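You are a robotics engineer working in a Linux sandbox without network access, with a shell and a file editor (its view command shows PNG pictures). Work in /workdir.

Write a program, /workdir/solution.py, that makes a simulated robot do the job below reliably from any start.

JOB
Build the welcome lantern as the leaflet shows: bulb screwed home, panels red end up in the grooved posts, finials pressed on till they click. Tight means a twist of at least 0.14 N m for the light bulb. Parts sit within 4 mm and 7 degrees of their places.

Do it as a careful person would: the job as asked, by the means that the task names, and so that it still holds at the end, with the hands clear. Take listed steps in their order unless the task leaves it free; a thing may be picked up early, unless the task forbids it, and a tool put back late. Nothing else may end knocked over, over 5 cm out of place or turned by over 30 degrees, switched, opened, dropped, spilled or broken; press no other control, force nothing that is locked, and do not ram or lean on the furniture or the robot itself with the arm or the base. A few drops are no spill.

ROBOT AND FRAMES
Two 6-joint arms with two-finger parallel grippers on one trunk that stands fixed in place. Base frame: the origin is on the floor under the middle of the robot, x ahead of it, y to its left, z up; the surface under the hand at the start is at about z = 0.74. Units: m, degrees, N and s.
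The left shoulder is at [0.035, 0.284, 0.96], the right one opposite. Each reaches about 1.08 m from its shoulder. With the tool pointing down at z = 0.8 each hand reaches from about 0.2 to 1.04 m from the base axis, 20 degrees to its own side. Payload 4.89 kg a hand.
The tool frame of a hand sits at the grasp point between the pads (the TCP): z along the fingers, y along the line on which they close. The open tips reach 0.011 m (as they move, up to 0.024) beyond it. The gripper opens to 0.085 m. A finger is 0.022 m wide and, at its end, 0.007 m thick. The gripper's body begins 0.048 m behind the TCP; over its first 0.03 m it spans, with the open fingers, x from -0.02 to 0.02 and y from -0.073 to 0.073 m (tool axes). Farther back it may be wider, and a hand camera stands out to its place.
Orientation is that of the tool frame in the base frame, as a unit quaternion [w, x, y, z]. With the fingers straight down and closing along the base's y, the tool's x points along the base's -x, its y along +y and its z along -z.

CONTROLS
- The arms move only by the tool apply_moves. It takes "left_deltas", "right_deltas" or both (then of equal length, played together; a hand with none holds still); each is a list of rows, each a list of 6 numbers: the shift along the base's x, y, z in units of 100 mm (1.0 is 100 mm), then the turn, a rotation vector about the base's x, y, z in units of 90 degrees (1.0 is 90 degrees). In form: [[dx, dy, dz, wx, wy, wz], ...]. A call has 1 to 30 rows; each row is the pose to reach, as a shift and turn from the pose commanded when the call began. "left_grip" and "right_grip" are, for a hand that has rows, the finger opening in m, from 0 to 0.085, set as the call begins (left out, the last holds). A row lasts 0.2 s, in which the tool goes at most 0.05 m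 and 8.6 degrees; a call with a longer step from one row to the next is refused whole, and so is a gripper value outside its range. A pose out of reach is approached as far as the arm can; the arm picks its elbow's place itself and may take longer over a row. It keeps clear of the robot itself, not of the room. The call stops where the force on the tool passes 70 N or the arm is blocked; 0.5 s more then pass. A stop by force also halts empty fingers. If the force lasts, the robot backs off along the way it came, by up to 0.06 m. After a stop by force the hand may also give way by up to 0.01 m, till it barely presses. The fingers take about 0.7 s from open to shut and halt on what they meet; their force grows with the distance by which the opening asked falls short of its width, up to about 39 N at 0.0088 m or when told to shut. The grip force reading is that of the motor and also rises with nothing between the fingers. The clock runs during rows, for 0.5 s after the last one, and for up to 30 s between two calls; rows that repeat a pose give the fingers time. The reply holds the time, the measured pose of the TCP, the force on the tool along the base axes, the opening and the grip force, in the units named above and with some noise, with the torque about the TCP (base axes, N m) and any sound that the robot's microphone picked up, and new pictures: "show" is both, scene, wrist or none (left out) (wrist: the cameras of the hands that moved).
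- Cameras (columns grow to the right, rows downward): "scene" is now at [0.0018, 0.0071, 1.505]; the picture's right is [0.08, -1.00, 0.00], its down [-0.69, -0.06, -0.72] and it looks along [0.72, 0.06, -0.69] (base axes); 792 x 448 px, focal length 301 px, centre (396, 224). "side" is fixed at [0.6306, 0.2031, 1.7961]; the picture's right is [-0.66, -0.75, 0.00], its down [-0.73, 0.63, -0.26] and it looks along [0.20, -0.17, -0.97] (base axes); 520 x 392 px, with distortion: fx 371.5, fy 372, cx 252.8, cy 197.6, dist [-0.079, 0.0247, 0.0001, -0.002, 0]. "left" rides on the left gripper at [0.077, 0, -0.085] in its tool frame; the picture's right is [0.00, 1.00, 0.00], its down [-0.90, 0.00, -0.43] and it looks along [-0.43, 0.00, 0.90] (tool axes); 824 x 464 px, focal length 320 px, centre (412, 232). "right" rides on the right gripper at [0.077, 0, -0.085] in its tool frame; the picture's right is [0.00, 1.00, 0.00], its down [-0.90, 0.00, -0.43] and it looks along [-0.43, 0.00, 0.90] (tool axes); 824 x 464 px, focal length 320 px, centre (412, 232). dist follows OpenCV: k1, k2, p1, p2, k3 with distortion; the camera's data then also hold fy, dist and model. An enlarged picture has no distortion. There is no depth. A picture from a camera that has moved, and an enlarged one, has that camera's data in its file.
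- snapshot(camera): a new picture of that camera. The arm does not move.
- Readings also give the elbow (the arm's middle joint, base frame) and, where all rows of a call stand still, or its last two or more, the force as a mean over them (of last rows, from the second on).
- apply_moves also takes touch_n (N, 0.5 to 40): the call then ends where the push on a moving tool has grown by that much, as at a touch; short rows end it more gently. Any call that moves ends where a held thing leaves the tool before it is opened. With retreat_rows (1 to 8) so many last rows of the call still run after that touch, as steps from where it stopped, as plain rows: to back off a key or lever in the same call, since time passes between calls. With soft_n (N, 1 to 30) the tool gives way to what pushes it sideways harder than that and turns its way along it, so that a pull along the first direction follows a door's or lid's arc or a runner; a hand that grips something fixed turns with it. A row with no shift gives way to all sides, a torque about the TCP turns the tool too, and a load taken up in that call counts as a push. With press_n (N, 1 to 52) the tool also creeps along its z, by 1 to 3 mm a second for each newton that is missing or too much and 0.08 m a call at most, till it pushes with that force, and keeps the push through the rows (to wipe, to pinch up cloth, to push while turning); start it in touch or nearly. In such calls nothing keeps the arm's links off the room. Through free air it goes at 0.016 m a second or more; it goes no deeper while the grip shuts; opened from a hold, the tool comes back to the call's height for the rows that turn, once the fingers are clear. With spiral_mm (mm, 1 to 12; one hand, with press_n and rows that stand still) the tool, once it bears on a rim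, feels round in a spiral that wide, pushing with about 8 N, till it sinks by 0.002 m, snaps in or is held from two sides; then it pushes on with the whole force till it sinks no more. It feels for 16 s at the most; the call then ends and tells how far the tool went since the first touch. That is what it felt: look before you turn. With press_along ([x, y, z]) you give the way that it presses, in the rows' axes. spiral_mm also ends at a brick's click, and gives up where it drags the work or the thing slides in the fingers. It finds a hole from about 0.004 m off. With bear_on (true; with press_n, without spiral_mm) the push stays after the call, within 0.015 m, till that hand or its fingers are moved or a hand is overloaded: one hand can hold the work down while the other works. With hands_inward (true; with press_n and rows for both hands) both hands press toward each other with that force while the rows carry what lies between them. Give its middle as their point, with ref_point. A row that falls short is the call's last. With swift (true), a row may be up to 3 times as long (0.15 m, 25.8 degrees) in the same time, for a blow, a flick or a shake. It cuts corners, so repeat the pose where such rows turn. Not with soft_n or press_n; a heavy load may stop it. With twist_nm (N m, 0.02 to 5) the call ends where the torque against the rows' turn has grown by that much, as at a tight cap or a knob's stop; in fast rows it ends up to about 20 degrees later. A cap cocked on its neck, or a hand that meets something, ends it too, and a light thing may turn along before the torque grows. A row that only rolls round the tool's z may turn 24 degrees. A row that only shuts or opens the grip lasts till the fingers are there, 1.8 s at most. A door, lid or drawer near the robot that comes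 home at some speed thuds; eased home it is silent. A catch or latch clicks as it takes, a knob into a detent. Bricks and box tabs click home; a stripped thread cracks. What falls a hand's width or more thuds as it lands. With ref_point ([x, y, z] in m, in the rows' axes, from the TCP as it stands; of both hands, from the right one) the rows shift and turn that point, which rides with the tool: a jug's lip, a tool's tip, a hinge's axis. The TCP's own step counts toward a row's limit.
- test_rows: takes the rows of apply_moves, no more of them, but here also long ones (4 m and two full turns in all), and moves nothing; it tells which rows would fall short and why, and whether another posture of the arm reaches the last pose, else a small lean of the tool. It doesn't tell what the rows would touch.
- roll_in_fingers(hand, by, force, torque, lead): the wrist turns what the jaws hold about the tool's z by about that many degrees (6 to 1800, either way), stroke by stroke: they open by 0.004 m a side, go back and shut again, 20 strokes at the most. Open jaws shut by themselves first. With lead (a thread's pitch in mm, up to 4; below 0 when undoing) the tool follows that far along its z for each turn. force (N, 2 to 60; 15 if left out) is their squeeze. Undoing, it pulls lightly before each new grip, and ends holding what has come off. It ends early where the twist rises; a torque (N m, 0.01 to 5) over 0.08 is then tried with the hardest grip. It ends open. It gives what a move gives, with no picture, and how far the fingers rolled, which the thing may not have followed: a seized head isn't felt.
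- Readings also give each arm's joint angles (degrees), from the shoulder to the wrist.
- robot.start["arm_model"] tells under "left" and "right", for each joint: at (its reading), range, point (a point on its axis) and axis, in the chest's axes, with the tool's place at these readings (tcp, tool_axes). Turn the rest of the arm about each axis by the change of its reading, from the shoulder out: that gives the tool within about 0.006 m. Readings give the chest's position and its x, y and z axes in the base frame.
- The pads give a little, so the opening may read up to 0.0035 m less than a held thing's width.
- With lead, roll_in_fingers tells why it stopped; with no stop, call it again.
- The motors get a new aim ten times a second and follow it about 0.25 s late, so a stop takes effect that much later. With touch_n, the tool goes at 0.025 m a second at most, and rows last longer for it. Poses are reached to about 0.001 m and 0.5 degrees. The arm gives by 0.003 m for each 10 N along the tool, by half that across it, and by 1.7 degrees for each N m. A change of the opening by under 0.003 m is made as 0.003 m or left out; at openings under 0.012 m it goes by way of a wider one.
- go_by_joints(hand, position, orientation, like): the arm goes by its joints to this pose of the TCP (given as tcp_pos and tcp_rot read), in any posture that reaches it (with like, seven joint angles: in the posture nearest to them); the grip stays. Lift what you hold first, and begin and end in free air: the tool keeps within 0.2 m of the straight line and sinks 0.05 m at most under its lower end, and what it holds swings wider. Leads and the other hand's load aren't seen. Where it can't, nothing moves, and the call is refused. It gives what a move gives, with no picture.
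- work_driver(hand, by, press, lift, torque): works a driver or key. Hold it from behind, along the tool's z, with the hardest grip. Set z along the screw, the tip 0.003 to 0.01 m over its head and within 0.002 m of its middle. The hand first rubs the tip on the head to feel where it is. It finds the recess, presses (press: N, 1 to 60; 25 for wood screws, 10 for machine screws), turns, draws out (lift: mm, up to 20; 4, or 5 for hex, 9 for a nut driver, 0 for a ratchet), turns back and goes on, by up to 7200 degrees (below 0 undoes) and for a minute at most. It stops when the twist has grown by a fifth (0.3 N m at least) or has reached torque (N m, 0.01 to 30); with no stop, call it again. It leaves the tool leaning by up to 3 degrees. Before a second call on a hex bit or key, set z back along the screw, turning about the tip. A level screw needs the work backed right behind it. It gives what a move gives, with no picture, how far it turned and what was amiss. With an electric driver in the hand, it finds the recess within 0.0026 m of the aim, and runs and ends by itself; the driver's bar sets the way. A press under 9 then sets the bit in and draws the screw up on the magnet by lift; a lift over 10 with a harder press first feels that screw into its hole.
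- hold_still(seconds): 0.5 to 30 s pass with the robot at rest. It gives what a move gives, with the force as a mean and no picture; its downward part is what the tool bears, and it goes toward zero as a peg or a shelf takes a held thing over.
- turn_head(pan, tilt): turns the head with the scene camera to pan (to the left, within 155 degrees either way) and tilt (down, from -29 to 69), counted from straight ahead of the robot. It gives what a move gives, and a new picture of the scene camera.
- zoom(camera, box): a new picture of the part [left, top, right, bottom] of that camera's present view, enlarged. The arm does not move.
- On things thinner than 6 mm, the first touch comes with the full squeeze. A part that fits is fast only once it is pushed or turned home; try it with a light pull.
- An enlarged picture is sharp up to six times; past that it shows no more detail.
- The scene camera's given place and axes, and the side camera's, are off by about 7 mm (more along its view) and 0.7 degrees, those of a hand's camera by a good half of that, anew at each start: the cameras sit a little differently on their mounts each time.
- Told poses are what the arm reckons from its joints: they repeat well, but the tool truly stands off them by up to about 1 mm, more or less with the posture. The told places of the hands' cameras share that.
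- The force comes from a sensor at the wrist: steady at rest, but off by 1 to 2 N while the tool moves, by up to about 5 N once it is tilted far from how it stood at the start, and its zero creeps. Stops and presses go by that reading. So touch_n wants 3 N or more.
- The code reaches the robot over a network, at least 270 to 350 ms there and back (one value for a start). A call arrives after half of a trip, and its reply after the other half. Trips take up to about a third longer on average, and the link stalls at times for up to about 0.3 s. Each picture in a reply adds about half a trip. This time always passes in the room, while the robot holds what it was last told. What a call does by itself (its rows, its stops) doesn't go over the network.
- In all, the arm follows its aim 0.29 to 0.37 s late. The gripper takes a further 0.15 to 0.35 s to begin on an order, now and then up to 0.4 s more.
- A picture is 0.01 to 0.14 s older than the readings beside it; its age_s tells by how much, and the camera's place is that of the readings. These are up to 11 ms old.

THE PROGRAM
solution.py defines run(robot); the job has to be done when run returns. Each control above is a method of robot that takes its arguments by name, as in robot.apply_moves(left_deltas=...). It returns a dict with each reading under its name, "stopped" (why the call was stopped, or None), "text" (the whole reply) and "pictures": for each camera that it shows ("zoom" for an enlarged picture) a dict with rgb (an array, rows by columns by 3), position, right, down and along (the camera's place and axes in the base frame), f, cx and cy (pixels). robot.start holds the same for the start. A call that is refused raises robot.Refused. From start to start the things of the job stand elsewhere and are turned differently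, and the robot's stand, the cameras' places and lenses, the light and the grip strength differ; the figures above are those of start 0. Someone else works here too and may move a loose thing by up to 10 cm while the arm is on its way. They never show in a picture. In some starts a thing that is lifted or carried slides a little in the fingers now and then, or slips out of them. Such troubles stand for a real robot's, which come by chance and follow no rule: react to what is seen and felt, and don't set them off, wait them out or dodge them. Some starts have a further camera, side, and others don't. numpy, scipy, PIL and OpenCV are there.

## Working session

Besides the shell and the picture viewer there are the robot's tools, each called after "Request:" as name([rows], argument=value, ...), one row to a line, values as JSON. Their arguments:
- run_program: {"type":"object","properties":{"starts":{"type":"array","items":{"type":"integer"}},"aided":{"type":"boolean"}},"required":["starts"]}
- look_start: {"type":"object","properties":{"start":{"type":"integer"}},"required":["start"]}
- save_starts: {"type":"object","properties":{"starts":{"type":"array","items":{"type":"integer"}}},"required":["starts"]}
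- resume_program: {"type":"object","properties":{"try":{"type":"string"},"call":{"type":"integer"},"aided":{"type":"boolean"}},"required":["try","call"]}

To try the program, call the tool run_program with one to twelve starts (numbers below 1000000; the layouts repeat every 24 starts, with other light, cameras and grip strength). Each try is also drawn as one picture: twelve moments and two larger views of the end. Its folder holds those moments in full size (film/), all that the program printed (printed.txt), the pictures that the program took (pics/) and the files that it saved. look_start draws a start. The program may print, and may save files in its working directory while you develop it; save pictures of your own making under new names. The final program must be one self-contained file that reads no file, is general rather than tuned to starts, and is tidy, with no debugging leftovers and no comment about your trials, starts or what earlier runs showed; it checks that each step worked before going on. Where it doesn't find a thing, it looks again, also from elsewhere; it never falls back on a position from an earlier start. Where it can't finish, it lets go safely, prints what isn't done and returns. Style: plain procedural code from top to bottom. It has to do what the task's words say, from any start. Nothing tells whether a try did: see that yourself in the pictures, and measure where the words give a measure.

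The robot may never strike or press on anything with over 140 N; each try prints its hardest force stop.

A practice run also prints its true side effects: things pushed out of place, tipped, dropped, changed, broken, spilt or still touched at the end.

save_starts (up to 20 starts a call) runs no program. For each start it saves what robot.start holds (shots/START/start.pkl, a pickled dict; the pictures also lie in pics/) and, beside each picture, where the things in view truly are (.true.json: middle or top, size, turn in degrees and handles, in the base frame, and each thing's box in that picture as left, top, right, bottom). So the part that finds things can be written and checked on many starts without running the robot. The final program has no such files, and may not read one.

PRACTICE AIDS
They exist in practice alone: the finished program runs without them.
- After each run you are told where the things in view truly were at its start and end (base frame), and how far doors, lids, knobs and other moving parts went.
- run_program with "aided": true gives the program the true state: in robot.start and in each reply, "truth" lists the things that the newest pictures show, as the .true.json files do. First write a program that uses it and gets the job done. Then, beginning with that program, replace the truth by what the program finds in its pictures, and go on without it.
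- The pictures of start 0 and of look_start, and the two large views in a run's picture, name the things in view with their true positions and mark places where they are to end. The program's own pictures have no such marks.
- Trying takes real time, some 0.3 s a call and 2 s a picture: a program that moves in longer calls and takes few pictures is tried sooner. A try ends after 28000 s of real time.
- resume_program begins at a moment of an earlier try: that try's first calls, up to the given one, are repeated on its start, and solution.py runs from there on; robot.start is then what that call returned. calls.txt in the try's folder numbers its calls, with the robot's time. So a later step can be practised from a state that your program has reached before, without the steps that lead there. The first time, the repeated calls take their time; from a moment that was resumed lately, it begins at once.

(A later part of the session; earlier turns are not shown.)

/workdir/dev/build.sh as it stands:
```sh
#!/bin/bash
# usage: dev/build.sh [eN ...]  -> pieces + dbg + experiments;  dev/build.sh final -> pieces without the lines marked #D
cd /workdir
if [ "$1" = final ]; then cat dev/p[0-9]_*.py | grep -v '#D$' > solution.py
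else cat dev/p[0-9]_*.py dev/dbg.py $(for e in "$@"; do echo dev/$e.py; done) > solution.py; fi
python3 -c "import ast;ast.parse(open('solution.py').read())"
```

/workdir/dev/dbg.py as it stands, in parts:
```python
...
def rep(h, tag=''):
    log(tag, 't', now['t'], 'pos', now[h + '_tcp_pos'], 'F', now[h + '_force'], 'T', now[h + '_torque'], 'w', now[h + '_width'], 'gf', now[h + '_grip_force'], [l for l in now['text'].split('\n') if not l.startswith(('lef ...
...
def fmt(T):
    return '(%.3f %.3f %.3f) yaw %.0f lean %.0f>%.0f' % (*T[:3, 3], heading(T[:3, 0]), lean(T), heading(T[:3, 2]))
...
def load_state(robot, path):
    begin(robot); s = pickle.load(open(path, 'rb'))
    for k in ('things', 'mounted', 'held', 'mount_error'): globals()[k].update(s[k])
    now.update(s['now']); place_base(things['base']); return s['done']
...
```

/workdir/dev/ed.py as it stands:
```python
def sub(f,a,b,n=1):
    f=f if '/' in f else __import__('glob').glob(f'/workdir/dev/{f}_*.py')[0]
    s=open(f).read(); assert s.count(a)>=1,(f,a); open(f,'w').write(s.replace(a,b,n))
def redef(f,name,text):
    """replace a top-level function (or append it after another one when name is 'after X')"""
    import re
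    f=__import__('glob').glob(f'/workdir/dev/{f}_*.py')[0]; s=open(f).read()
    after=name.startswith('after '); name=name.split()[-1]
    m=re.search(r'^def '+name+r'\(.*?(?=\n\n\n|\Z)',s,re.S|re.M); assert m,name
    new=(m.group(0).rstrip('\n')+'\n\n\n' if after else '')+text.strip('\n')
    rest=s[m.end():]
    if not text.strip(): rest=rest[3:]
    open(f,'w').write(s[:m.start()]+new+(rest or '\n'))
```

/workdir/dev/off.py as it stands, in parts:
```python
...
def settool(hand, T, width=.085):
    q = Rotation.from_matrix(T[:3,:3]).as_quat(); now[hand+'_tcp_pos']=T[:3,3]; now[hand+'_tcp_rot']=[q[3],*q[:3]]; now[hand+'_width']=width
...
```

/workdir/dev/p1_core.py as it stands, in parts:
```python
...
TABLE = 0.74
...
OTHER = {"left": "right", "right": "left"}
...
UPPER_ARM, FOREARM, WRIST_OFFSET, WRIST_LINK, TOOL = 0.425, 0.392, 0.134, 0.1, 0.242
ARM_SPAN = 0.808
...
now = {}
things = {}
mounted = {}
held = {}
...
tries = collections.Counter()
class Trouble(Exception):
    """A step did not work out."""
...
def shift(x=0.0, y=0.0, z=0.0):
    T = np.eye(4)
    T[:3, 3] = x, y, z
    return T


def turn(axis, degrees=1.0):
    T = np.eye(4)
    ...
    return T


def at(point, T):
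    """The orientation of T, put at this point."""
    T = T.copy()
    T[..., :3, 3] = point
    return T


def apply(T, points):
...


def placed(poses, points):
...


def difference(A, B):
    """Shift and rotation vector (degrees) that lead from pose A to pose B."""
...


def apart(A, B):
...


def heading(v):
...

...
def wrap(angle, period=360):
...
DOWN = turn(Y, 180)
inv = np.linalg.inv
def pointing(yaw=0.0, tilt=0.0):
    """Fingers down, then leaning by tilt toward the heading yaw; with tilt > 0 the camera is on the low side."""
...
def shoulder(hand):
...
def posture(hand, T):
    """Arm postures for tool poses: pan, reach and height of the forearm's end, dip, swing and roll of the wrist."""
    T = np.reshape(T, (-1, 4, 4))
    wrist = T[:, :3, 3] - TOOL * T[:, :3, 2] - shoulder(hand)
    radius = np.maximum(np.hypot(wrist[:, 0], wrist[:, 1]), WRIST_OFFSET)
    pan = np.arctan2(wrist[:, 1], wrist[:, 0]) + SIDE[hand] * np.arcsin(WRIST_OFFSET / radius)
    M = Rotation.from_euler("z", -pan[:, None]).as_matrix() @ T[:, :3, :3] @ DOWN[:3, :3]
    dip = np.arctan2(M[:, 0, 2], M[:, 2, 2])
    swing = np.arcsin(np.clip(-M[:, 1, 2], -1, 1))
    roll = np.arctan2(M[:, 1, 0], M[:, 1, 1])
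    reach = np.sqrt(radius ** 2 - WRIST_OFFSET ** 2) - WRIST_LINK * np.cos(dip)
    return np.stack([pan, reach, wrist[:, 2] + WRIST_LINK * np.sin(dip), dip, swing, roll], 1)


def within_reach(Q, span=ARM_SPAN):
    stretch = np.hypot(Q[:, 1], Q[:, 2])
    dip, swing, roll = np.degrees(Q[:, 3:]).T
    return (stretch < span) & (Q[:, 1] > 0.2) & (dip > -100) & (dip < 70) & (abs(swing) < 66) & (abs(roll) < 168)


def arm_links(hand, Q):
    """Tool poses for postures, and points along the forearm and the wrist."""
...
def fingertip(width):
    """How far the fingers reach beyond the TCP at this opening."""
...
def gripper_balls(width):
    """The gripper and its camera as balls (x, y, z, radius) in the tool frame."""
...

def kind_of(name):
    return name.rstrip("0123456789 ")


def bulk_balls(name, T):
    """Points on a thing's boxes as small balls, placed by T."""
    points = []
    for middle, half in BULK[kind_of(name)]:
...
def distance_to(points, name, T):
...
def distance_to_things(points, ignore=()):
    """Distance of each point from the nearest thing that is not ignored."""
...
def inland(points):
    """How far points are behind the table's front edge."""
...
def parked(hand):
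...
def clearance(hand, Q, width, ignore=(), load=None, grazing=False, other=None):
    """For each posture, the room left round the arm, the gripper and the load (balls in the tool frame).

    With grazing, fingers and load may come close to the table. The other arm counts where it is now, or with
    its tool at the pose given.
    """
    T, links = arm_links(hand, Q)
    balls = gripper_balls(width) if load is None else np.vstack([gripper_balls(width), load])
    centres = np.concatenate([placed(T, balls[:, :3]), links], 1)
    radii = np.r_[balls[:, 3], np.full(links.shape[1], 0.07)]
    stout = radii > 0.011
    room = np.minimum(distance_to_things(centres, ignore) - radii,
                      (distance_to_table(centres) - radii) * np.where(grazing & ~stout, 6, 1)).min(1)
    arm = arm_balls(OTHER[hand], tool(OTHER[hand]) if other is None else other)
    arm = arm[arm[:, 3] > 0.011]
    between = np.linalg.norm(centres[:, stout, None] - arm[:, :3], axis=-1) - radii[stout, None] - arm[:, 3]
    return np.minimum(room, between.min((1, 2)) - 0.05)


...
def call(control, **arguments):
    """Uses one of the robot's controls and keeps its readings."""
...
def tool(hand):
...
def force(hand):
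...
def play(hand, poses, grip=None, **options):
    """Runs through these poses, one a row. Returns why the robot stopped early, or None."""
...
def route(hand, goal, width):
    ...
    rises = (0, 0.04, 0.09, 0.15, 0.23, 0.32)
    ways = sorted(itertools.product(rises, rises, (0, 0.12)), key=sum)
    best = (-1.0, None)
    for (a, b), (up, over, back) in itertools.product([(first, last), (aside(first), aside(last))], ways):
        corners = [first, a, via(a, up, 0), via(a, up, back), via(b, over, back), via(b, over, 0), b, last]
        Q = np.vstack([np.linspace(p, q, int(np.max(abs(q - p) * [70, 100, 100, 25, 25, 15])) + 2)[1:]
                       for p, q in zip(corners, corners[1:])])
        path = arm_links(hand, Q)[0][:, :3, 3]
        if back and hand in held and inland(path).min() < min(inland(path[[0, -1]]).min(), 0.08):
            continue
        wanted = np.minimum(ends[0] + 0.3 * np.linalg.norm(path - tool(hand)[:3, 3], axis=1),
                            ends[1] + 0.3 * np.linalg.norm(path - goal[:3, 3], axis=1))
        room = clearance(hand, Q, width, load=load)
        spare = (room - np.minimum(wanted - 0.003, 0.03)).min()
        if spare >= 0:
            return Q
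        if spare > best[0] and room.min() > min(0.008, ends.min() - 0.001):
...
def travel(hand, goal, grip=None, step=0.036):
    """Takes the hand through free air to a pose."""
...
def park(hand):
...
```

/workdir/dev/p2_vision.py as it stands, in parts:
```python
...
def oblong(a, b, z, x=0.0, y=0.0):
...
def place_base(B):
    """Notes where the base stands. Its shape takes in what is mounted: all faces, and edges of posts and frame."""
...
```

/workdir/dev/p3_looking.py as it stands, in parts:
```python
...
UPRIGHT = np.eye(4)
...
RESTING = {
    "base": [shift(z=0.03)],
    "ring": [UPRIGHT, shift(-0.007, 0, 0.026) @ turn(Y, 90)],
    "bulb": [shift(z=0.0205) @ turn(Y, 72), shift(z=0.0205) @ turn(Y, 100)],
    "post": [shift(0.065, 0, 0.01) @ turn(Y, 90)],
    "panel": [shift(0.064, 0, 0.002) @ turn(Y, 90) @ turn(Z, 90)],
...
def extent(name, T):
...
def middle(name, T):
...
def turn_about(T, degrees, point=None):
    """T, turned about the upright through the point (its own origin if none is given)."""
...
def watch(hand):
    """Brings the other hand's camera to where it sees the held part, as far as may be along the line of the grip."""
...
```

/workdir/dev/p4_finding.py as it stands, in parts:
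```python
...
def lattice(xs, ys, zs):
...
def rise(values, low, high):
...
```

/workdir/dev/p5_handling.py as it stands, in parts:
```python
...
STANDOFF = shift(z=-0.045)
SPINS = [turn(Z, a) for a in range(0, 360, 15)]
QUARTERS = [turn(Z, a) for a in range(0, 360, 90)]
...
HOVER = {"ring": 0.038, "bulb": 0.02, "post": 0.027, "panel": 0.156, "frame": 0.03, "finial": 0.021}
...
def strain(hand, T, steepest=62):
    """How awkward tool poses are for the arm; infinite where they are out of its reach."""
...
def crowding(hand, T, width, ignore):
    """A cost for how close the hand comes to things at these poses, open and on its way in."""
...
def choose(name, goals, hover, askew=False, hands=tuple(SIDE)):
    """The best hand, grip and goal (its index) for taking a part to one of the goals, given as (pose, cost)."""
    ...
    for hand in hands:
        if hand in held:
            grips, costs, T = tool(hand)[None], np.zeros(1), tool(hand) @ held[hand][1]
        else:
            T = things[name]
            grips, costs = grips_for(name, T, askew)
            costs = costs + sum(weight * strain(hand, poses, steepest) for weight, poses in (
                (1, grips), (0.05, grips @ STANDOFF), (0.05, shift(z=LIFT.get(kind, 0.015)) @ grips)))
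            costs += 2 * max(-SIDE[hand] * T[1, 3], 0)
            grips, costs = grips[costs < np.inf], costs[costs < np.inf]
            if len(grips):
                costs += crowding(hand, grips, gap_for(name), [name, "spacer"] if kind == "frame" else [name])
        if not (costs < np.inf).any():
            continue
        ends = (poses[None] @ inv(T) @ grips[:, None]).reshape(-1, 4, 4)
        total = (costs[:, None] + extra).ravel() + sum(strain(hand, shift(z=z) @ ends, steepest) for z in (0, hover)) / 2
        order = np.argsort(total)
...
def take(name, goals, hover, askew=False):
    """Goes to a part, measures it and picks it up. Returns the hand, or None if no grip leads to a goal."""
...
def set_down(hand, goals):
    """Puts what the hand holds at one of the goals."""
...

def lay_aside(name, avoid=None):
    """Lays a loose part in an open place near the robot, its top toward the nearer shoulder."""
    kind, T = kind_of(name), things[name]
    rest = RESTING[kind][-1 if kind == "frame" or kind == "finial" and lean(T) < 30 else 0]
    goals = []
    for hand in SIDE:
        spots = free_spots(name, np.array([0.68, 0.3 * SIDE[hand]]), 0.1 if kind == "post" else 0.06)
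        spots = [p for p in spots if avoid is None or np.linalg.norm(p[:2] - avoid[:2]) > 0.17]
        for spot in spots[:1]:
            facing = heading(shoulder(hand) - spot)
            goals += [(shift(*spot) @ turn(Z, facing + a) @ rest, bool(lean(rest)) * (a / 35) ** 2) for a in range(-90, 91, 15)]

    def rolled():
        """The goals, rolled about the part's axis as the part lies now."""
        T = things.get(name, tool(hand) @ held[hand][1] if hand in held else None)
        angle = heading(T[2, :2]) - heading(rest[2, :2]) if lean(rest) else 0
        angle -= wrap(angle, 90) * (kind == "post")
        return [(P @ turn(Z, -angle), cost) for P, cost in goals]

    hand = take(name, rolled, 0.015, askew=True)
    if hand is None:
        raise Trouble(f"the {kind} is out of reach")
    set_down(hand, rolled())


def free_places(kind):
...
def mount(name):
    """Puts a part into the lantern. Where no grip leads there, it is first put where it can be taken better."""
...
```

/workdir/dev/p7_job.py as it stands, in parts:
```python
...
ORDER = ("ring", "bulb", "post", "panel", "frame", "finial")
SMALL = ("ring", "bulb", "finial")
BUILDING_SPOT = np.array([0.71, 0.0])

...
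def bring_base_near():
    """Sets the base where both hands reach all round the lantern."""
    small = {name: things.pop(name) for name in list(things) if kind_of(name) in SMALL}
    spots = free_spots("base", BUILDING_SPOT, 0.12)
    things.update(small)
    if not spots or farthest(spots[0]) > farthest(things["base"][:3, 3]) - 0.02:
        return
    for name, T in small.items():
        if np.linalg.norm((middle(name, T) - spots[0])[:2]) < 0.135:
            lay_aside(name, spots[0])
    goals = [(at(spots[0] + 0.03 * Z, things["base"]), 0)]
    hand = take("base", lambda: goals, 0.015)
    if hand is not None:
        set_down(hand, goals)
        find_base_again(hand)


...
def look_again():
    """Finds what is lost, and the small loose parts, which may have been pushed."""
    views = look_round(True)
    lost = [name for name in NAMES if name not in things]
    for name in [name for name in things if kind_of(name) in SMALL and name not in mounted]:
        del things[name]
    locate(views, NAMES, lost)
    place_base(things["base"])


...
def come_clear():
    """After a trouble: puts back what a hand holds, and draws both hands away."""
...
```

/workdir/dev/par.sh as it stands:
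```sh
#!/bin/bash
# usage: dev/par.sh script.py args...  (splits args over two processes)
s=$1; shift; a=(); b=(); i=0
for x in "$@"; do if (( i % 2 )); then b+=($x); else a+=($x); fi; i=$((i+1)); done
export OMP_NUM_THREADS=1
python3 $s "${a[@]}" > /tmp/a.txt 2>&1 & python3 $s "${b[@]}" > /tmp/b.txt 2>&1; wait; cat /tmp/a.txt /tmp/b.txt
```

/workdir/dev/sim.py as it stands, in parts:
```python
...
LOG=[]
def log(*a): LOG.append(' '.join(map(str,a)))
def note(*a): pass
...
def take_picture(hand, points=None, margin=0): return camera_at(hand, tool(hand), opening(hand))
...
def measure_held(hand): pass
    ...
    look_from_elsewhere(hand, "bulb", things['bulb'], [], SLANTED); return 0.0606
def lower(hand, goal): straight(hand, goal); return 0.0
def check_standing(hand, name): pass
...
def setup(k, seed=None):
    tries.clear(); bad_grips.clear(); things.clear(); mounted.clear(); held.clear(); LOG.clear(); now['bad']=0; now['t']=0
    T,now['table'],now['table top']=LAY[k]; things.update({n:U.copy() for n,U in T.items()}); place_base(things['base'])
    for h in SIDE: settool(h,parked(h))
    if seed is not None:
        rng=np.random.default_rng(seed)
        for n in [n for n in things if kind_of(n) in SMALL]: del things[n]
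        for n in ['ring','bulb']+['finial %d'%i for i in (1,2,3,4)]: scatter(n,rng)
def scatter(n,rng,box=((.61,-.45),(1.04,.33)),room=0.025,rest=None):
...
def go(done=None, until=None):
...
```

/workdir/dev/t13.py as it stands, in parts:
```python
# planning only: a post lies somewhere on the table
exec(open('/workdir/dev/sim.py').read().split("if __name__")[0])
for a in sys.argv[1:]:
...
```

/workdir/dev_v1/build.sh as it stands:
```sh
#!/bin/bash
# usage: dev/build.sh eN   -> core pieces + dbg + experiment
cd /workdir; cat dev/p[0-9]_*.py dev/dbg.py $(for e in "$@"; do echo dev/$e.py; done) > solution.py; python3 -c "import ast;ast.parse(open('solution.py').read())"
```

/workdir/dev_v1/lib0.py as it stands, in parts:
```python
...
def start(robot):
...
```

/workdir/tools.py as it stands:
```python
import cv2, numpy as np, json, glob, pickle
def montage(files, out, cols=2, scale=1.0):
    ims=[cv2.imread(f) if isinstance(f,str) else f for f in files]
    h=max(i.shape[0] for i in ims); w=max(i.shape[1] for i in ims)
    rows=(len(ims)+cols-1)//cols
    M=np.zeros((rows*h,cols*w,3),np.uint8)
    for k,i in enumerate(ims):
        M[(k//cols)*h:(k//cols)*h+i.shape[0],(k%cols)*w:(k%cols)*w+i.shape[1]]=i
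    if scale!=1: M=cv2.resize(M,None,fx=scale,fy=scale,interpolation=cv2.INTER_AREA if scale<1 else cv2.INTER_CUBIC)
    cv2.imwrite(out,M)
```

```bash
cd /workdir
cat > dev/p6_fallen.py <<'E'


# ---------------------------------------------------------------- a panel that has fallen

# A panel is too wide for the fingers, so one that lies flat is dragged till its red end juts over the table's edge.
# Its state is a turn, a distance from that edge and a place along it, counted in steps.
TURNS, DEPTHS, ALONG = np.arange(-180, 180, 15), np.arange(0.026, 0.56, 0.01), np.arange(-0.62, 0.625, 0.01)
# It follows the fingertips round only while it also moves on.
MOVES = [(a, i * (1 + abs(a)), j * (1 + abs(a))) for a in (-1, 0, 1) for i in (-1, 0, 1) for j in (-1, 0, 1) if i or j]
DRAG_GAP = 0.079


def flat_pose(angle, depth, along):
    return now["table"] @ shift(depth, along) @ turn(Z, angle) @ RESTING["panel"][0]


def flat_state(T):
    local = inv(now["table"]) @ T
    across = np.cross(local[:3, 0], Z) * np.sign(local[2, 1])
    return heading(across), *middle("panel", local)[:2]


def lies_flat(T):
    return abs(T[2, 1]) > 0.997 and middle("panel", T)[2] < TABLE + 0.006


def drag_costs(name):
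    """For each state of the panel, how much it is to be shunned."""
    fine = lattice(np.arange(-0.064, 0.65, 0.005), np.arange(-0.71, 0.712, 0.005), [0.003]).reshape(143, -1, 3)
    points, inner = apply(now["table"], fine), np.s_[18:17 + 2 * len(DEPTHS):2, 18:17 + 2 * len(ALONG):2]
    small = [other for other in things if kind_of(other) in SMALL and other not in mounted]
    room, room_for_large = [distance_to_things(points, [name] + spared).astype(np.float32) for spared in ([], small)]
    costs = []
    for angle in TURNS:
        footprint = np.zeros((35, 35), np.uint8)
        corners = 17 + apply(turn(Z, angle), oblong(0.064, 0.049, 0))[:, 1::-1] / 0.005
        cv2.fillConvexPoly(footprint, corners.round().astype(np.int32), 1)
        cost = (1 + 4 * rise(-cv2.erode(room, footprint), -0.02, 0) + 100 * rise(-cv2.erode(room_for_large, footprint), -0.005, 0)
                + 1500 * cv2.filter2D(rise(-room, -0.005, 0), -1, footprint / footprint.sum()))[inner]
        costs.append(cost + 20 * (DEPTHS[:, None] < 0.07) * (abs(wrap(angle - 180)) > 15))
    return np.array(costs)


def way_to_edge(name):
    """The states through which the panel is best dragged to a place where a hand can take it."""
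    costs = drag_costs(name)
    offered = np.array([flat_pose(180, DEPTHS[0], y) for y in ALONG])
    grips = [offered @ shift(z=0.002) @ S @ DOWN for S in QUARTERS[::2]]
    values = np.full(np.add(costs.shape, (0, 4, 4)), np.inf)
    inner = values[:, 2:-2, 2:-2]
    inner[0, 0] = costs[0, 0] + 5 * np.min([strain(hand, G, 98) + strain(hand, G @ STANDOFF, 98) + crowding(hand, G, 0.024, [name])
                                            for hand in SIDE for G in grips], 0)
    for _, (a, i, j) in itertools.product(range(30), MOVES):
        onward = np.roll(values, -a, 0)[:, 2 + i:2 + i + len(DEPTHS), 2 + j:2 + j + len(ALONG)]
        np.minimum(inner, onward + costs * np.hypot(i, j), out=inner)
    angle, depth, along = flat_state(things[name])
    way = [(abs(wrap(TURNS - angle)).argmin(), abs(DEPTHS - depth).argmin(), abs(ALONG - along).argmin())]
    while way[-1][:2] != (0, 0):
        a, i, j = way[-1]
        way.append(min((((a + da) % len(TURNS), i + di, j + dj) for da, di, dj in MOVES),
                       key=lambda s: values[s[0], s[1] + 2, s[2] + 2] + costs[way[-1]] * np.hypot(s[1] - i, s[2] - j)))
        if len(way) > 100 or not np.isfinite(values[way[-1][0], way[-1][1] + 2, way[-1][2] + 2]):
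            raise Trouble("there is no way to drag the panel")
    return [(TURNS[a], DEPTHS[i], ALONG[j]) for a, i, j in way]


def choose_press(name, motions):
    """The hand and pose in which the open fingertips best take the panel through these motions; and how many of them."""
    T = things[name]
    face = T @ shift(z=-0.064) @ turn(X, -90 * np.sign(T[2, 1])) @ shift(z=0.002)
    tips, best = oblong(0.011, DRAG_GAP / 2 + 0.007, 0), (np.inf, None)
    feet = [shift(x, y) @ S for x in (0, -0.015, 0.015, -0.035, 0.035) for y in (0, -0.015, 0.015, -0.03, 0.03, -0.048, 0.048)
            for S in SPINS[::2]]
    feet = [F for F in feet if (abs(apply(F, tips)[:, :2]) < (0.047, 0.06)).all()]
    choices = [(face @ F, face @ F @ shift(z=0.011 * abs(np.sin(np.radians(tilt)))) @ pointing(0, tilt) @ shift(z=-fingertip(DRAG_GAP)),
                (tilt / 25) ** 2 + 400 * (F[:2, 3] ** 2).sum()) for F in feet for tilt in (0, -15, 15, -30, 30)]
    feet, poses, extra = map(np.array, zip(*choices))
    for hand in SIDE:
        costs = extra + 60 * (feet[:, 2, 3] - face[2, 3]) + strain(hand, shift(z=0.04) @ poses)
        for count, M in enumerate([UPRIGHT] + motions):
            step = strain(hand, M @ poses) + np.where(inland(placed(M @ feet, tips)).min(1) > 0.008, 0, np.inf)
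            step[np.isfinite(costs + step)] += crowding(hand, (M @ poses)[np.isfinite(costs + step)], DRAG_GAP, [name])
            costs = costs + step / (len(motions) + 1)
            if count and costs.min() - 3 * count < best[0]:
                best = (costs.min() - 3 * count, (hand, poses[costs.argmin()], count))
    if best[1] is None:
        raise Trouble("the fallen panel is out of reach")
    return best[1]


def drag_stroke(name, way):
    """Presses the fingertips lightly on the panel, and drags it over the first steps of the way."""
    T = things[name]
    state = flat_state(T)
    steps = [flat_pose(*(step if lies_flat(T) else (state[0], *step[1:]))) for step in way[1:6] or way]
    motions = [P @ inv(flat_pose(*state)) for P in steps]
    hand, G, count = choose_press(name, motions)
    normal = T[:3, 1] * np.sign(T[2, 1])
    park(OTHER[hand])
    travel(hand, shift(*0.025 * normal) @ G, DRAG_GAP)
    straight(hand, shift(*-0.005 * normal) @ G, 0.003, touch_n=3)
    pressing = {"press_n": 5, "press_along": [float(v) for v in -normal]}
    play(hand, [tool(hand)] * 3, **pressing)
    corners = [M @ tool(hand) for M in [UPRIGHT] + motions[:count]]
    stopped = play(hand, [P for A, B in zip(corners, corners[1:]) for P in between(A, B, 0.005)] + corners[-1:], **pressing)
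    log('   stroke', hand, np.round(state, 3), count, 'of', len(way) - 1, np.round(flat_state(steps[count - 1]), 3), stopped, force(hand)) #D
    moved = tool(hand) @ inv(corners[0]) @ T
    things[name] = at((*moved[:2, 3], T[2, 3]), moved)
    straight(hand, shift(*0.05 * normal) @ tool(hand), touch_n=8)
    return hand


def drag_to_edge(name):
    """Drags a fallen panel off what it rests on or, if it lies flat, to the table's edge, looking after each stroke."""
    for _ in range(14):
        way = way_to_edge(name)
        if not lies_flat(things[name]):
            drag_stroke(name, way)
            del things[name]
            return
        swept = np.vstack([extent(name, flat_pose(*step)) for step in way[2:] or way])
        for other in [other for other in things if kind_of(other) in SMALL and other not in mounted]:
            if distance_to(swept, other, things[other]).min() < 0.002 and tries["clear " + other] < 2:
                tries["clear " + other] += 1
                return lay_aside(other, swept)
        hand = drag_stroke(name, way)
        T = flat_pose(*flat_state(things[name]))
        view = take_picture(hand, extent(name, T), 0.03)
        guesses = [turn_about(T, a, middle(name, T)) for a in sorted(range(-45, 46, 3), key=abs)]
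        things[name], share = best_fit(name, guesses, [view], UPRIGHT, (0.005, 0.005, 0, 0, 0, 5), (X, Y), 0.025)
        note('dragged', hand, view, [(name, things[name])], share) #D
        if share < 0.5:
            del things[name]
            raise Trouble("the panel did not follow the fingers")
        angle, depth, _ = flat_state(things[name])
        if abs(wrap(angle - 180)) < 9 and depth < DEPTHS[0] + 0.006:
            return


def rescue_panel(name):
    """Brings a fallen panel a step nearer to where its red end can be taken."""
    goals = [(flat_pose(angle, depth, y) @ S, abs(wrap(angle - 180)) / 90) for y in np.arange(-0.55, 0.56, 0.05) for S in QUARTERS[::2]
             for angle, depth in ((180, 0.026), (90, 0.014), (-90, 0.014), (0, 0.026))]
    goals = [(P, cost) for P, cost in goals if distance_to_things(extent(name, P), [name]).min() > 0.02]
    if not lies_flat(things[name]) and goals and choose(name, goals, 0.015):
        hand = take(name, lambda: goals, 0.015)
        if hand is not None:
            return set_down(hand, goals)
    drag_to_edge(name)
E
python3 - <<'E'
exec(open('/workdir/dev/ed.py').read())
redef('p1','straight','''
def between(A, B, step):
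    """Poses from A to B, at most step and 6 degrees apart."""
    d, w = difference(A, B)
    n = int(max(np.linalg.norm(d) / step, np.linalg.norm(w) / 6)) + 1
    return [at(A[:3, 3] + d * k / n, turn(w, k / n) @ A) for k in range(1, n + 1)]


def straight(hand, goal, step=0.02, rest=1, grip=None, **options):
    """A straight move with rows of at most that length, then some rows of rest."""
    return play(hand, between(tool(hand), goal, step) + [goal] * rest, grip, **options)
''')
sub('p5','''    if hand is None:
        return lay_aside(name, things["base"][:3, 3])''','''    if hand is None:
        return rescue_panel(name) if kind == "panel" else lay_aside(name, [things["base"][:3, 3]])''')
sub('p5','def lay_aside(name, avoid=None):','def lay_aside(name, avoid):')
sub('p5','"""Lays a loose part in an open place near the robot, its top toward the nearer shoulder."""','"""Lays a loose part in an open place, away from the points to avoid, its top toward the nearer shoulder."""')
sub('p5','''        spots = [p for p in spots if avoid is None or np.linalg.norm(p[:2] - avoid[:2]) > 0.17]
        for spot in spots[:1]:''','''        for spot in itertools.islice((p for p in spots if np.linalg.norm(avoid - p, axis=1).min() > 0.06), 1):''')
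sub('p5','lay_aside(name, [things["base"][:3, 3]])','lay_aside(name, extent("base", things["base"]))')
sub('p7','lay_aside(name, spots[0])','lay_aside(name, spots[0] + lattice(*[np.linspace(-0.11, 0.11, 5)] * 2, [0]))')
sub('p7','SMALL = ("ring", "bulb", "finial")\n','')
sub('p1','''def kind_of(name):
    return name.rstrip("0123456789 ")
''','''def kind_of(name):
    return name.rstrip("0123456789 ")


def small_loose_parts():
    return [name for name in things if kind_of(name) in ("ring", "bulb", "finial") and name not in mounted]
''')
sub('p6','[other for other in things if kind_of(other) in SMALL and other not in mounted]','small_loose_parts()',2)
sub('p7','for name in list(things) if kind_of(name) in SMALL}','for name in small_loose_parts()}')
sub('p7','[name for name in things if kind_of(name) in SMALL and name not in mounted]','small_loose_parts()')
sub('dev/sim.py','[n for n in things if kind_of(n) in SMALL]','small_loose_parts()')
sub('p1','''    T, links = arm_links(hand, Q)
    balls = gripper_balls(width) if''','''    if not len(Q):
        return np.zeros(0)
    T, links = arm_links(hand, Q)
    balls = gripper_balls(width) if''')
sub('p1','''    T = np.reshape(T, (-1, 4, 4))
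    wrist''','''    T = np.reshape(T, (-1, 4, 4))
    if not len(T):
        return np.zeros((0, 6))
    wrist''')
E
cat > dev/t14.py <<'E'
# planning only: a panel lies flat somewhere on the table
exec(open('/workdir/dev/sim.py').read().split("if __name__")[0])
def best_fit(name,guesses,*a): return guesses[0],1
for a in sys.argv[1:]:
    k=int(a); nm='panel 4' if k%2 else 'panel 1'; setup(k%12); go(until=nm)
    save=(dict(things),dict(mounted)); rng=np.random.default_rng(k)
    for i in range(4):
        things.clear(); things.update(save[0]); mounted.clear(); mounted.update(save[1]); place_base(things['base']); tries.clear(); LOG.clear(); held.clear()
        for h in SIDE: settool(h,parked(h))
        scatter(nm,rng,((.58,-.45),(1.0,.25)),0.002); where=np.round(flat_state(things[nm]),2); t0=time.time(); out=[]
        for _ in range(6):
            if nm in mounted: break
            try: mount(nm)
            except Trouble as e: out.append(str(e)); come_clear(); break
        print(k,where,'ok' if nm in mounted else out,[ 'aside' if 'set down' in l else l.split(']')[1].split('[')[0].strip() if 'stroke' in l else l.split(None,3)[3].split('[')[0] for l in LOG if 'set down' in l or '  grip' in l or 'stroke' in l],'%.0fs'%(time.time()-t0),flush=True)
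E
timeout 560 dev/par.sh dev/t14.py 0 1 2 3
```

```text
0 [0.99 0.39 0.12] ok ['5 of 76', '2 of 71', '4 of 69', '1 of 65', '5 of 64', '5 of 59', '5 of 54', '5 of 49', '5 of 44', '5 of 39', '5 of 34', '5 of 29', '5 of 24', '5 of 19', '5 of 14', '5 of 9', '4 of 4', 'right (0.539 -0.240 0.742) yaw 90 lean 90>180 '] 18s
0 [ 1.1169e+02  3.1000e-01 -8.0000e-02] ['the fallen panel is out of reach'] ['5 of 62', '5 of 57', '2 of 52'] 3s
0 [-87.21   0.4   -0.13] ok ['5 of 65', '5 of 60', '5 of 55', '5 of 50', '5 of 45', '5 of 40', '5 of 35', '5 of 30', '5 of 25', '5 of 20', '5 of 15', '5 of 10', '5 of 5', 'right (0.539 -0.240 0.742) yaw 90 lean 90>180 '] 15s
0 [-97.55   0.39  -0.37] ok ['5 of 42', '5 of 37', '5 of 32', '5 of 27', '5 of 22', '5 of 17', '5 of 12', '5 of 7', '2 of 2', 'right (0.539 -0.240 0.742) yaw 90 lean 90>180 '] 11s
2 [ 9.927e+01  8.000e-02 -4.100e-01] ok ['right (0.678 -0.300 0.769) yaw 11 lean 7>11 ', 'aside', '5 of 9', '4 of 4', 'right (0.539 -0.270 0.742) yaw -90 lean 90>180 '] 8s
2 [-80.52   0.21   0.17] ok ['5 of 12', '5 of 7', '2 of 2', 'left (0.541 0.180 0.742) yaw 90 lean 90>180 '] 5s
2 [1.6981e+02 1.3000e-01 2.0000e-01] ok ['5 of 8', '3 of 3', 'left (0.541 0.200 0.742) yaw 90 lean 90>180 '] 4s
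2 [-138.78    0.18    0.18] ok ['5 of 11', '5 of 6', '1 of 1', 'left (0.541 0.190 0.742) yaw 90 lean 90>180 '] 5s
1 [145.12   0.19  -0.36] ok ['right (0.619 -0.239 0.773) yaw 0 lean 0>180 ', 'aside', '5 of 14', '5 of 9', '4 of 4', 'right (0.542 -0.268 0.742) yaw -97 lean 90>173 '] 7s
1 [-1.6516e+02  4.0000e-01  6.0000e-02] ok ['5 of 25', '5 of 20', '5 of 15', '5 of 10', '5 of 5', 'right (0.542 -0.172 0.742) yaw 98 lean 90>-172 '] 9s
1 [-10.83   0.11  -0.34] ok ['right (0.619 -0.239 0.773) yaw 0 lean 0>180 ', 'aside', '5 of 13', '5 of 8', '3 of 3', 'right (0.542 -0.268 0.742) yaw -97 lean 90>173 '] 7s
1 [-2.978e+01  3.200e-01 -2.000e-02] ok ['5 of 22', '5 of 17', '5 of 12', '5 of 7', '2 of 2', 'right (0.542 -0.172 0.742) yaw 98 lean 90>-172 '] 8s
3 [-95.52   0.21  -0.34] ok ['5 of 12', '5 of 7', '2 of 2', 'right (0.535 -0.258 0.742) yaw -98 lean 90>172 '] 5s
3 [ 1.6971e+02  3.8000e-01 -4.0000e-02] ok ['right (0.867 -0.117 0.769) yaw -105 lean 8>-105 ', 'aside', '5 of 25', '5 of 20', '5 of 15', '5 of 10', '5 of 5', 'right (0.535 -0.258 0.742) yaw -98 lean 90>172 '] 9s
3 [7.696e+01 4.100e-01 5.000e-02] ['the fallen panel is out of reach'] ['right (0.867 -0.117 0.769) yaw -105 lean 8>-105 ', 'aside', '1 of 28'] 3s
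3 [-93.11   0.23  -0.31] ok ['5 of 12', '5 of 7', '2 of 2', 'right (0.535 -0.258 0.742) yaw -98 lean 90>172 '] 5s
```

```bash
cd /workdir; cat > dev/e14.py <<'E'
def run(robot):
    load_state(robot, '/workdir/runs/020_start3/state_flat.pkl')
    name = 'panel 1'
    goals = [(things['base'] @ T, 0) for _, T in free_places('panel')]
    for _ in range(5):
        hand = take(name, lambda: goals, HOVER['panel'])
        if hand: break
        rescue_panel(name)
    rep(hand); call('zoom', camera='scene', box=[236, 90, 656, 340])
    plan = choose(name, goals, HOVER['panel'], hands=[hand])
    travel(hand, shift(z=HOVER['panel']) @ goals[plan[2]][0] @ inv(held[hand][1]))
    watch(hand); measure_held(hand)
E
dev/build.sh e14
```

```text
(no output)
```

Request:
resume_program(try="020_start3", call=75, aided=true)

```text
start 3: the program crashed; ended at 343 s after 34 calls; force stops 0; side effects: none; picture: runs/022_start3/film.png
truly, at the start (base frame, m): lantern base middle [0.839, 0.019, 0.768], turned 170.0 degrees; brass ring middle [0.706, -0.079, 0.747], turned -104.0 degrees; grooved post middle [0.878, 0.36, 0.828], turned -87.0 degrees; silk panel middle [0.93, -0.25, 0.809], turned 8.0 degrees; grooved post middle [0.881, 0.31, 0.828], turned 3.0 degrees; silk panel middle [0.937, -0.299, 0.809], turned 8.0 degrees; grooved post middle [0.884, 0.26, 0.828], turned -87.0 degrees; silk panel middle [0.944, -0.349, 0.809], turned 8.0 degrees; grooved post middle [0.886, 0.211, 0.828], turned 93.0 degrees; silk panel middle [0.95, -0.393, 0.809], turned 8.0 degrees; top frame middle [0.724, 0.235, 0.758], turned -104.0 degrees; light bulb middle [0.966, 0.157, 0.756], turned -159.0 degrees; brass finial middle [0.868, -0.123, 0.749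], turned 61.0 degrees; brass finial middle [0.998, -0.129, 0.749], turned 3.0 degrees; brass finial middle [0.696, -0.213, 0.752], turned -90.0 degrees; brass finial middle [0.67, -0.395, 0.749], turned -37.0 degrees
truly, at the end (base frame, m): lantern base middle [0.839, 0.019, 0.768], turned 170.0 degrees; brass ring middle [0.706, -0.079, 0.747], turned -104.0 degrees; grooved post middle [0.878, 0.36, 0.828], turned -87.0 degrees; silk panel middle [0.604, -0.272, 0.742], turned 92.0 degrees; grooved post middle [0.881, 0.31, 0.828], turned 3.0 degrees; silk panel middle [0.937, -0.3, 0.809], turned 8.0 degrees; grooved post middle [0.884, 0.26, 0.828], turned -87.0 degrees; silk panel middle [0.944, -0.349, 0.809], turned 8.0 degrees; grooved post middle [0.886, 0.211, 0.828], turned 93.0 degrees; silk panel middle [0.95, -0.393, 0.809], turned 8.0 degrees; top frame middle [0.724, 0.235, 0.758], turned -104.0 degrees; light bulb middle [0.966, 0.157, 0.756], turned -159.0 degrees; brass finial middle [0.868, -0.123, 0.749], turned 61.0 degrees; brass finial middle [0.998, -0.129, 0.749], turned 3.0 degrees; brass finial middle [0.696, -0.213, 0.752], turned -90.0 degrees; brass finial middle [0.67, -0.395, 0.749], turned -37.0 degrees
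Traceback (most recent call last):
  File "solution.py", line 273, in call
    reply = getattr(now["robot"], control)(**arguments)
Refused: row 1 steps farther than a row can; nothing moved

The above exception was the direct cause of the following exception:

Traceback (most recent call last):
  File "solution.py", line 2012, in run
    hand = take(name, lambda: goals, HOVER['panel'])
  File "solution.py", line 1429, in take
    travel(hand, plan[1] @ STANDOFF, gap_for(name))
    ~~~~~~^^^^^^^^^^^^^^^^^^^^^^^^^^^^^^^^^^^^^^^^^
  File "solution.py", line 393, in travel
    stopped = play(hand, rows + [goal] * 2, grip)
  File "solution.py", line 306, in play
    stopped = call("apply_moves", **arguments, **options)["stopped"]
              ~~~~^^^^^^^^^^^^^^^^^^^^^^^^^^^^^^^^^^^^^^^
  File "solution.py", line 275, in call
    raise Trouble(f"{control} was refused: {refusal}") from refusal
<run_path>.Trouble: apply_moves was refused: row 1 steps farther than a row can; nothing moved
```

```bash
cd /workdir; cut -c1-200 runs/022_start3/log.txt; cat runs/022_start3/printed.txt | tail
```

```text
  1 t 249 examine panel 1 right (0.834 -0.338 0.742) yaw 42 lean 90>-48 share 0.95 err [0 1 0] yaw -138 tilt 90
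  2 t 254 examine panel 1 right (0.834 -0.338 0.742) yaw 42 lean 90>-48 share 0.85 err [0 0 0] yaw -138 tilt 90
   stroke right [-47.718   0.214  -0.291] 5 of 16 [-90.      0.196  -0.31 ] None [-0.4 -0.6  5.2]
  3 t 272 dragged right (0.786 -0.369 0.742) yaw 11 lean 90>-79 share 0.82 err [0 1 0] yaw -169 tilt 90
   stroke right [-78.741   0.196  -0.307] 5 of 14 [-150.       0.156   -0.29 ] None [-0.3 -2.6  5.4]
  4 t 290 dragged right (0.692 -0.339 0.742) yaw -45 lean 90>-135 share 0.73 err [0 0 0] yaw 134 tilt 90
   stroke right [-135.474    0.16    -0.294] 5 of 8 [ 1.65e+02  6.60e-02 -3.00e-01] None [ 0.9 -1.4  5.4]
  5 t 310 dragged right (0.592 -0.303 0.742) yaw -92 lean 90>178 share 0.89 err [0 0 0] yaw 88 tilt 90
   stroke right [ 1.77626e+02  7.90000e-02 -3.06000e-01] 3 of 3 [-1.8e+02  2.6e-02 -2.7e-01] None [ 0.5 -1.7  4.3]
  6 t 326 dragged right (0.540 -0.273 0.742) yaw -88 lean 90>-178 share 0.82 err [0 0 0] yaw 92 tilt 90
  7 t 330 examine panel 1 right (0.540 -0.273 0.742) yaw -88 lean 90>-178 share 0.93 err [0 1 0] yaw 92 tilt 90
  8 t 335 examine panel 1 right (0.540 -0.273 0.743) yaw -88 lean 90>-178 share 0.87 err [0 1 1] yaw 92 tilt 90
(0.420 0.579 1.100) yaw -0 lean 0>-90 (0.547 -0.256 0.833) yaw -97 lean 80>168       > ['right hand out of reach, approached as far as the arm can: row 28 (row 28: joint 4 at its end (1 is at the shou
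    travel(hand, plan[1] @ STANDOFF, gap_for(name))
    ~~~~~~^^^^^^^^^^^^^^^^^^^^^^^^^^^^^^^^^^^^^^^^^
  File "solution.py", line 393, in travel
    stopped = play(hand, rows + [goal] * 2, grip)
  File "solution.py", line 306, in play
    stopped = call("apply_moves", **arguments, **options)["stopped"]
              ~~~~^^^^^^^^^^^^^^^^^^^^^^^^^^^^^^^^^^^^^^^
  File "solution.py", line 275, in call
    raise Trouble(f"{control} was refused: {refusal}") from refusal
<run_path>.Trouble: apply_moves was refused: row 1 steps farther than a row can; nothing moved
```

```bash
cd /workdir; grep "out of reach" runs/022_start3/log.txt | cut -c1-420; python3 - <<'E'
import pickle,glob,numpy as np
f=sorted(glob.glob('/workdir/shots/*/start.pkl'))[0]; s=pickle.load(open(f,'rb')); print(f)
for h in ('left','right'):
    m=s['arm_model'][h]
    print(h, s[h+'_tcp_pos'], s[h+'_elbow'])
    for j in (m['joints'] if isinstance(m,dict) and 'joints' in m else m): print('  ',j)
E
```

```text
(0.420 0.579 1.100) yaw -0 lean 0>-90 (0.547 -0.256 0.833) yaw -97 lean 80>168       > ['right hand out of reach, approached as far as the arm can: row 28 (row 28: joint 4 at its end (1 is at the shoulder); short by 0.007 m and 4.0 degrees)']
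/workdir/shots/0/start.pkl
left [0.5817, 0.1887, 1.0476] [0.1301, 0.4, 1.3792]
   at
   range
   point
   axis
   slides
   tcp
   tool_axes
right [0.6268, -0.2483, 1.085] [0.1469, -0.4072, 1.3759]
   at
   range
   point
   axis
   slides
   tcp
   tool_axes
```

```bash
cd /workdir; python3 - <<'E'
import pickle,glob,numpy as np
exec(open('/workdir/dev/off.py').read())
s=pickle.load(open('/workdir/shots/0/start.pkl','rb'))
for h in ('left','right'):
    m=s['arm_model'][h]
    print(h, m['at'], m['range'], m['axis'])
    x=s[h+'_tcp_rot']; T=shift(*s[h+'_tcp_pos'])@DOWN; print(np.degrees(posture(h,T)).round(1), posture(h,T).round(3))
T=at((0.547,-0.256,0.833),turn(Z,168)@turn(Y,80)@turn(Z,95))@DOWN; print(fmt(T@DOWN)); Q=posture('right',T); print(np.degrees(Q).round(1),Q.round(3))
E
```

```text
left [10.34, 9.88, 0.0, 93.23, 103.12, 89.99, 10.34] [[-170.0, 170.0], [-95.0, 112.0], [0.0, 0.0], [2.0, 164.0], [-66.0, 273.0], [-170.0, 170.0], [-175.0, 175.0]] [[0.0, 0.0, -1.0], [0.1795, 0.9838, 0.0], [0.0, 0.0, 0.0], [0.1795, 0.9838, 0.0], [-0.1795, -0.9838, 0.0], [0.9838, -0.1795, 0.0], [0.0, 0.0003, 1.0]]
[[-10.3  26.1  18.9  -0.    0.   10.3]] [[-0.18   0.455  0.33  -0.     0.     0.18 ]]
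right [3.75, 11.95, 0.0, 85.21, 97.14, 89.97, 3.78] [[-170.0, 170.0], [-95.0, 112.0], [0.0, 0.0], [2.0, 164.0], [-66.0, 273.0], [-170.0, 170.0], [-175.0, 175.0]] [[0.0, 0.0, 1.0], [-0.0655, 0.9979, 0.0], [0.0, 0.0, 0.0], [-0.0655, 0.9979, 0.0], [0.0655, -0.9979, 0.0], [-0.9979, -0.0655, 0.0002], [-0.0003, 0.0005, -1.0]]
[[ 3.8 27.3 21.  -0.  -0.  -3.8]] [[ 0.066  0.477  0.367 -0.    -0.    -0.066]]
(0.547 -0.256 0.833) yaw -101 lean 80>168
[[ 16.2  16.3 -10.5 -78.7 -27.8 -90.3]] [[ 0.284  0.284 -0.183 -1.373 -0.485 -1.577]]
```

```bash
cd /workdir
python3 - <<'E'
exec(open('/workdir/dev/ed.py').read())
redef('p1','within_reach','''
def wrist_bend(Q):
    """The angle of the wrist's first joint, which ends at 273 degrees."""
    stretch = np.clip(np.hypot(Q[:, 1], Q[:, 2]), 0.1, ARM_SPAN)
    at_end = np.arccos((stretch ** 2 + FOREARM ** 2 - UPPER_ARM ** 2) / (2 * stretch * FOREARM))
    return 90 + np.degrees(at_end - np.arctan2(Q[:, 2], Q[:, 1]) - Q[:, 3])


def within_reach(Q, span=ARM_SPAN):
    stretch = np.hypot(Q[:, 1], Q[:, 2])
    dip, swing, roll = np.degrees(Q[:, 3:]).T
    return ((stretch < span) & (Q[:, 1] > 0.2) & (dip > -100) & (dip < 70) & (abs(swing) < 66) & (abs(roll) < 168)
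            & (wrist_bend(Q) < 268))
''')
sub('p1','''        if back and hand in held and inland(path).min() < min(inland(path[[0, -1]]).min(), 0.08):''','''        if wrist_bend(Q).max() > 271 or back and hand in held and inland(path).min() < min(*inland(path[[0, -1]]), 0.08):''')
sub('p5','''            costs += 2 * max(-SIDE[hand] * T[1, 3], 0)''','''            costs += 2 * max(-SIDE[hand] * T[1, 3], 0)''')
E
python3 - <<'E'
exec(open('/workdir/dev/off.py').read())
print(wrist_bend(posture('left',shift(0.5817, 0.1887, 1.0476)@DOWN)))
now['table']=shift(.57,0,TABLE)
for y in np.arange(-.6,.1,.05):
    P=flat_pose(180,.026,y); G=[P@shift(z=.002)@S@DOWN for S in QUARTERS[::2]]
    print(round(y,2),[strain(h,g,98)[0].round(1) for h in SIDE for g in G], np.degrees(posture('left',G[0])[0,3:]).round(), wrist_bend(posture('left',G[0])).round(), wrist_bend(posture('right',G[0])).round())
E
dev/build.sh e14
```

```text
[103.1360536]
-0.6 [np.float64(inf), np.float64(inf), np.float64(inf), np.float64(inf)] [-90.  70. -90.] [206.] [295.]
-0.55 [np.float64(inf), np.float64(inf), np.float64(inf), np.float64(inf)] [-90.  69. -90.] [207.] [300.]
-0.5 [np.float64(inf), np.float64(inf), np.float64(inf), np.float64(inf)] [-90.  68. -90.] [208.] [305.]
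-0.45 [np.float64(inf), np.float64(inf), np.float64(inf), np.float64(inf)] [-90.  67. -90.] [209.] [307.]
-0.4 [np.float64(inf), np.float64(inf), np.float64(inf), np.float64(inf)] [-90.  65. -90.] [210.] [308.]
-0.35 [np.float64(inf), np.float64(inf), np.float64(inf), np.float64(inf)] [-90.  64. -90.] [211.] [306.]
-0.3 [np.float64(inf), np.float64(inf), np.float64(inf), np.float64(inf)] [-90.  62. -90.] [212.] [301.]
-0.25 [np.float64(4.6), np.float64(4.6), np.float64(inf), np.float64(inf)] [-90.  60. -90.] [226.] [296.]
-0.2 [np.float64(4.6), np.float64(4.6), np.float64(inf), np.float64(inf)] [-90.  58. -90.] [236.] [290.]
-0.15 [np.float64(4.5), np.float64(4.5), np.float64(inf), np.float64(inf)] [-90.  56. -90.] [243.] [284.]
-0.1 [np.float64(4.4), np.float64(4.4), np.float64(inf), np.float64(inf)] [-90.  53. -90.] [251.] [277.]
-0.05 [np.float64(4.3), np.float64(4.3), np.float64(inf), np.float64(inf)] [-90.  49. -90.] [257.] [271.]
0.0 [np.float64(4.3), np.float64(4.3), np.float64(4.3), np.float64(4.3)] [-90.  45. -90.] [264.] [264.]
0.05 [np.float64(inf), np.float64(inf), np.float64(4.3), np.float64(4.3)] [-90.  40. -90.] [271.] [257.]
```

Request:
resume_program(try="020_start3", call=75, aided=true)

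```text
start 3: the program ran to its end; ended at 380 s after 50 calls; force stops 0; side effects: wl panel1 is still touched; picture: runs/023_start3/film.png
truly, at the start (base frame, m): lantern base middle [0.839, 0.019, 0.768], turned 170.0 degrees; brass ring middle [0.706, -0.079, 0.747], turned -104.0 degrees; grooved post middle [0.878, 0.36, 0.828], turned -87.0 degrees; silk panel middle [0.93, -0.25, 0.809], turned 8.0 degrees; grooved post middle [0.881, 0.31, 0.828], turned 3.0 degrees; silk panel middle [0.937, -0.299, 0.809], turned 8.0 degrees; grooved post middle [0.884, 0.26, 0.828], turned -87.0 degrees; silk panel middle [0.944, -0.349, 0.809], turned 8.0 degrees; grooved post middle [0.886, 0.211, 0.828], turned 93.0 degrees; silk panel middle [0.95, -0.393, 0.809], turned 8.0 degrees; top frame middle [0.724, 0.235, 0.758], turned -104.0 degrees; light bulb middle [0.966, 0.157, 0.756], turned -159.0 degrees; brass finial middle [0.868, -0.123, 0.749], turned 61.0 degrees; brass finial middle [0.998, -0.129, 0.749], turned 3.0 degrees; brass finial middle [0.696, -0.213, 0.752], turned -90.0 degrees; brass finial middle [0.67, -0.395, 0.749], turned -37.0 degrees
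truly, at the end (base frame, m): lantern base middle [0.839, 0.019, 0.768], turned 170.0 degrees; brass ring middle [0.706, -0.079, 0.747], turned -104.0 degrees; grooved post middle [0.878, 0.36, 0.828], turned -87.0 degrees; silk panel middle [0.848, 0.075, 0.99], turned 170.0 degrees; grooved post middle [0.881, 0.31, 0.828], turned 3.0 degrees; silk panel middle [0.937, -0.3, 0.809], turned 8.0 degrees; grooved post middle [0.884, 0.26, 0.828], turned -87.0 degrees; silk panel middle [0.944, -0.349, 0.809], turned 8.0 degrees; grooved post middle [0.886, 0.211, 0.828], turned 93.0 degrees; silk panel middle [0.95, -0.393, 0.809], turned 8.0 degrees; top frame middle [0.724, 0.235, 0.758], turned -104.0 degrees; light bulb middle [0.966, 0.157, 0.756], turned -159.0 degrees; brass finial middle [0.868, -0.123, 0.749], turned 61.0 degrees; brass finial middle [0.998, -0.129, 0.749], turned 3.0 degrees; brass finial middle [0.696, -0.213, 0.752], turned -90.0 degrees; brass finial middle [0.67, -0.395, 0.749], turned -37.0 degrees
```

```bash
cd /workdir; cut -c1-200 runs/023_start3/log.txt; cat runs/023_start3/printed.txt | tail -5
```

```text
  1 t 249 examine panel 1 right (0.834 -0.338 0.742) yaw 42 lean 90>-48 share 0.94 err [0 1 0] yaw -138 tilt 90
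  2 t 254 examine panel 1 right (0.834 -0.338 0.742) yaw 42 lean 90>-48 share 0.84 err [0 0 0] yaw -138 tilt 90
   stroke right [-47.714   0.214  -0.291] 5 of 16 [-90.      0.196  -0.31 ] None [-1.8 -0.1  6.8]
  3 t 272 dragged right (0.783 -0.371 0.742) yaw 10 lean 90>-80 share 0.83 err [0 1 0] yaw -170 tilt 90
   stroke right [-79.605   0.194  -0.308] 5 of 14 [-150.       0.156   -0.29 ] None [-0.9 -1.5  5.6]
  4 t 290 dragged right (0.694 -0.341 0.742) yaw -43 lean 90>-133 share 0.73 err [0 0 0] yaw 137 tilt 90
   stroke right [-132.952    0.16    -0.294] 5 of 8 [-1.8e+02  7.6e-02 -3.0e-01] None [ 1.4 -1.4  5.7]
  5 t 309 dragged right (0.603 -0.315 0.742) yaw -79 lean 90>-169 share 0.90 err [0 1 0] yaw 101 tilt 90
   stroke right [-1.6937e+02  8.9000e-02 -3.0300e-01] 3 of 3 [-1.8e+02  2.6e-02 -2.6e-01] None [ 0.4 -1.7  3.8]
  6 t 326 dragged right (0.545 -0.265 0.742) yaw -88 lean 90>-178 share 0.81 err [0 0 0] yaw 92 tilt 90
  7 t 338 examine panel 1 left (0.544 -0.266 0.742) yaw -88 lean 90>-178 share 0.96 err [-1 -1  0] yaw 92 tilt 90
  8 t 343 examine panel 1 left (0.543 -0.267 0.742) yaw -88 lean 90>-178 share 0.84 err [-2 -1  0] yaw 92 tilt 90
  9 t 349 examine panel 1 left (0.544 -0.267 0.742) yaw -88 lean 90>-178 share 0.94 err [-2 -1  0] yaw 92 tilt 90
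   grip panel 1 left (0.544 -0.263 0.742) yaw -103 lean 90>167 [0.0017 0.1457]
   closed on panel 1 0.0044 33.2 [-4.2 -1.   3.2] off [-0.0001 -0.0001 -0.0002]
 t 365.1 pos [0.5436, -0.2629, 0.7661] F [-4.2, -1.3, 2.1] T [0.19, 0.15, 0.32] w 0.0044 gf 33.7 []
 13 t 378 held panel 1 right (0.848 0.074 1.055) yaw -10 lean 1>-20 share 0.84 err [ 0 -1  1] yaw 170 tilt 1
    in-hand [-0.4 -0.2 -0.6] [-0.3  0.5 -0.2] base [-0.2 -2.2] cam [-0.1 -2.1  0.8] share 0.93
```

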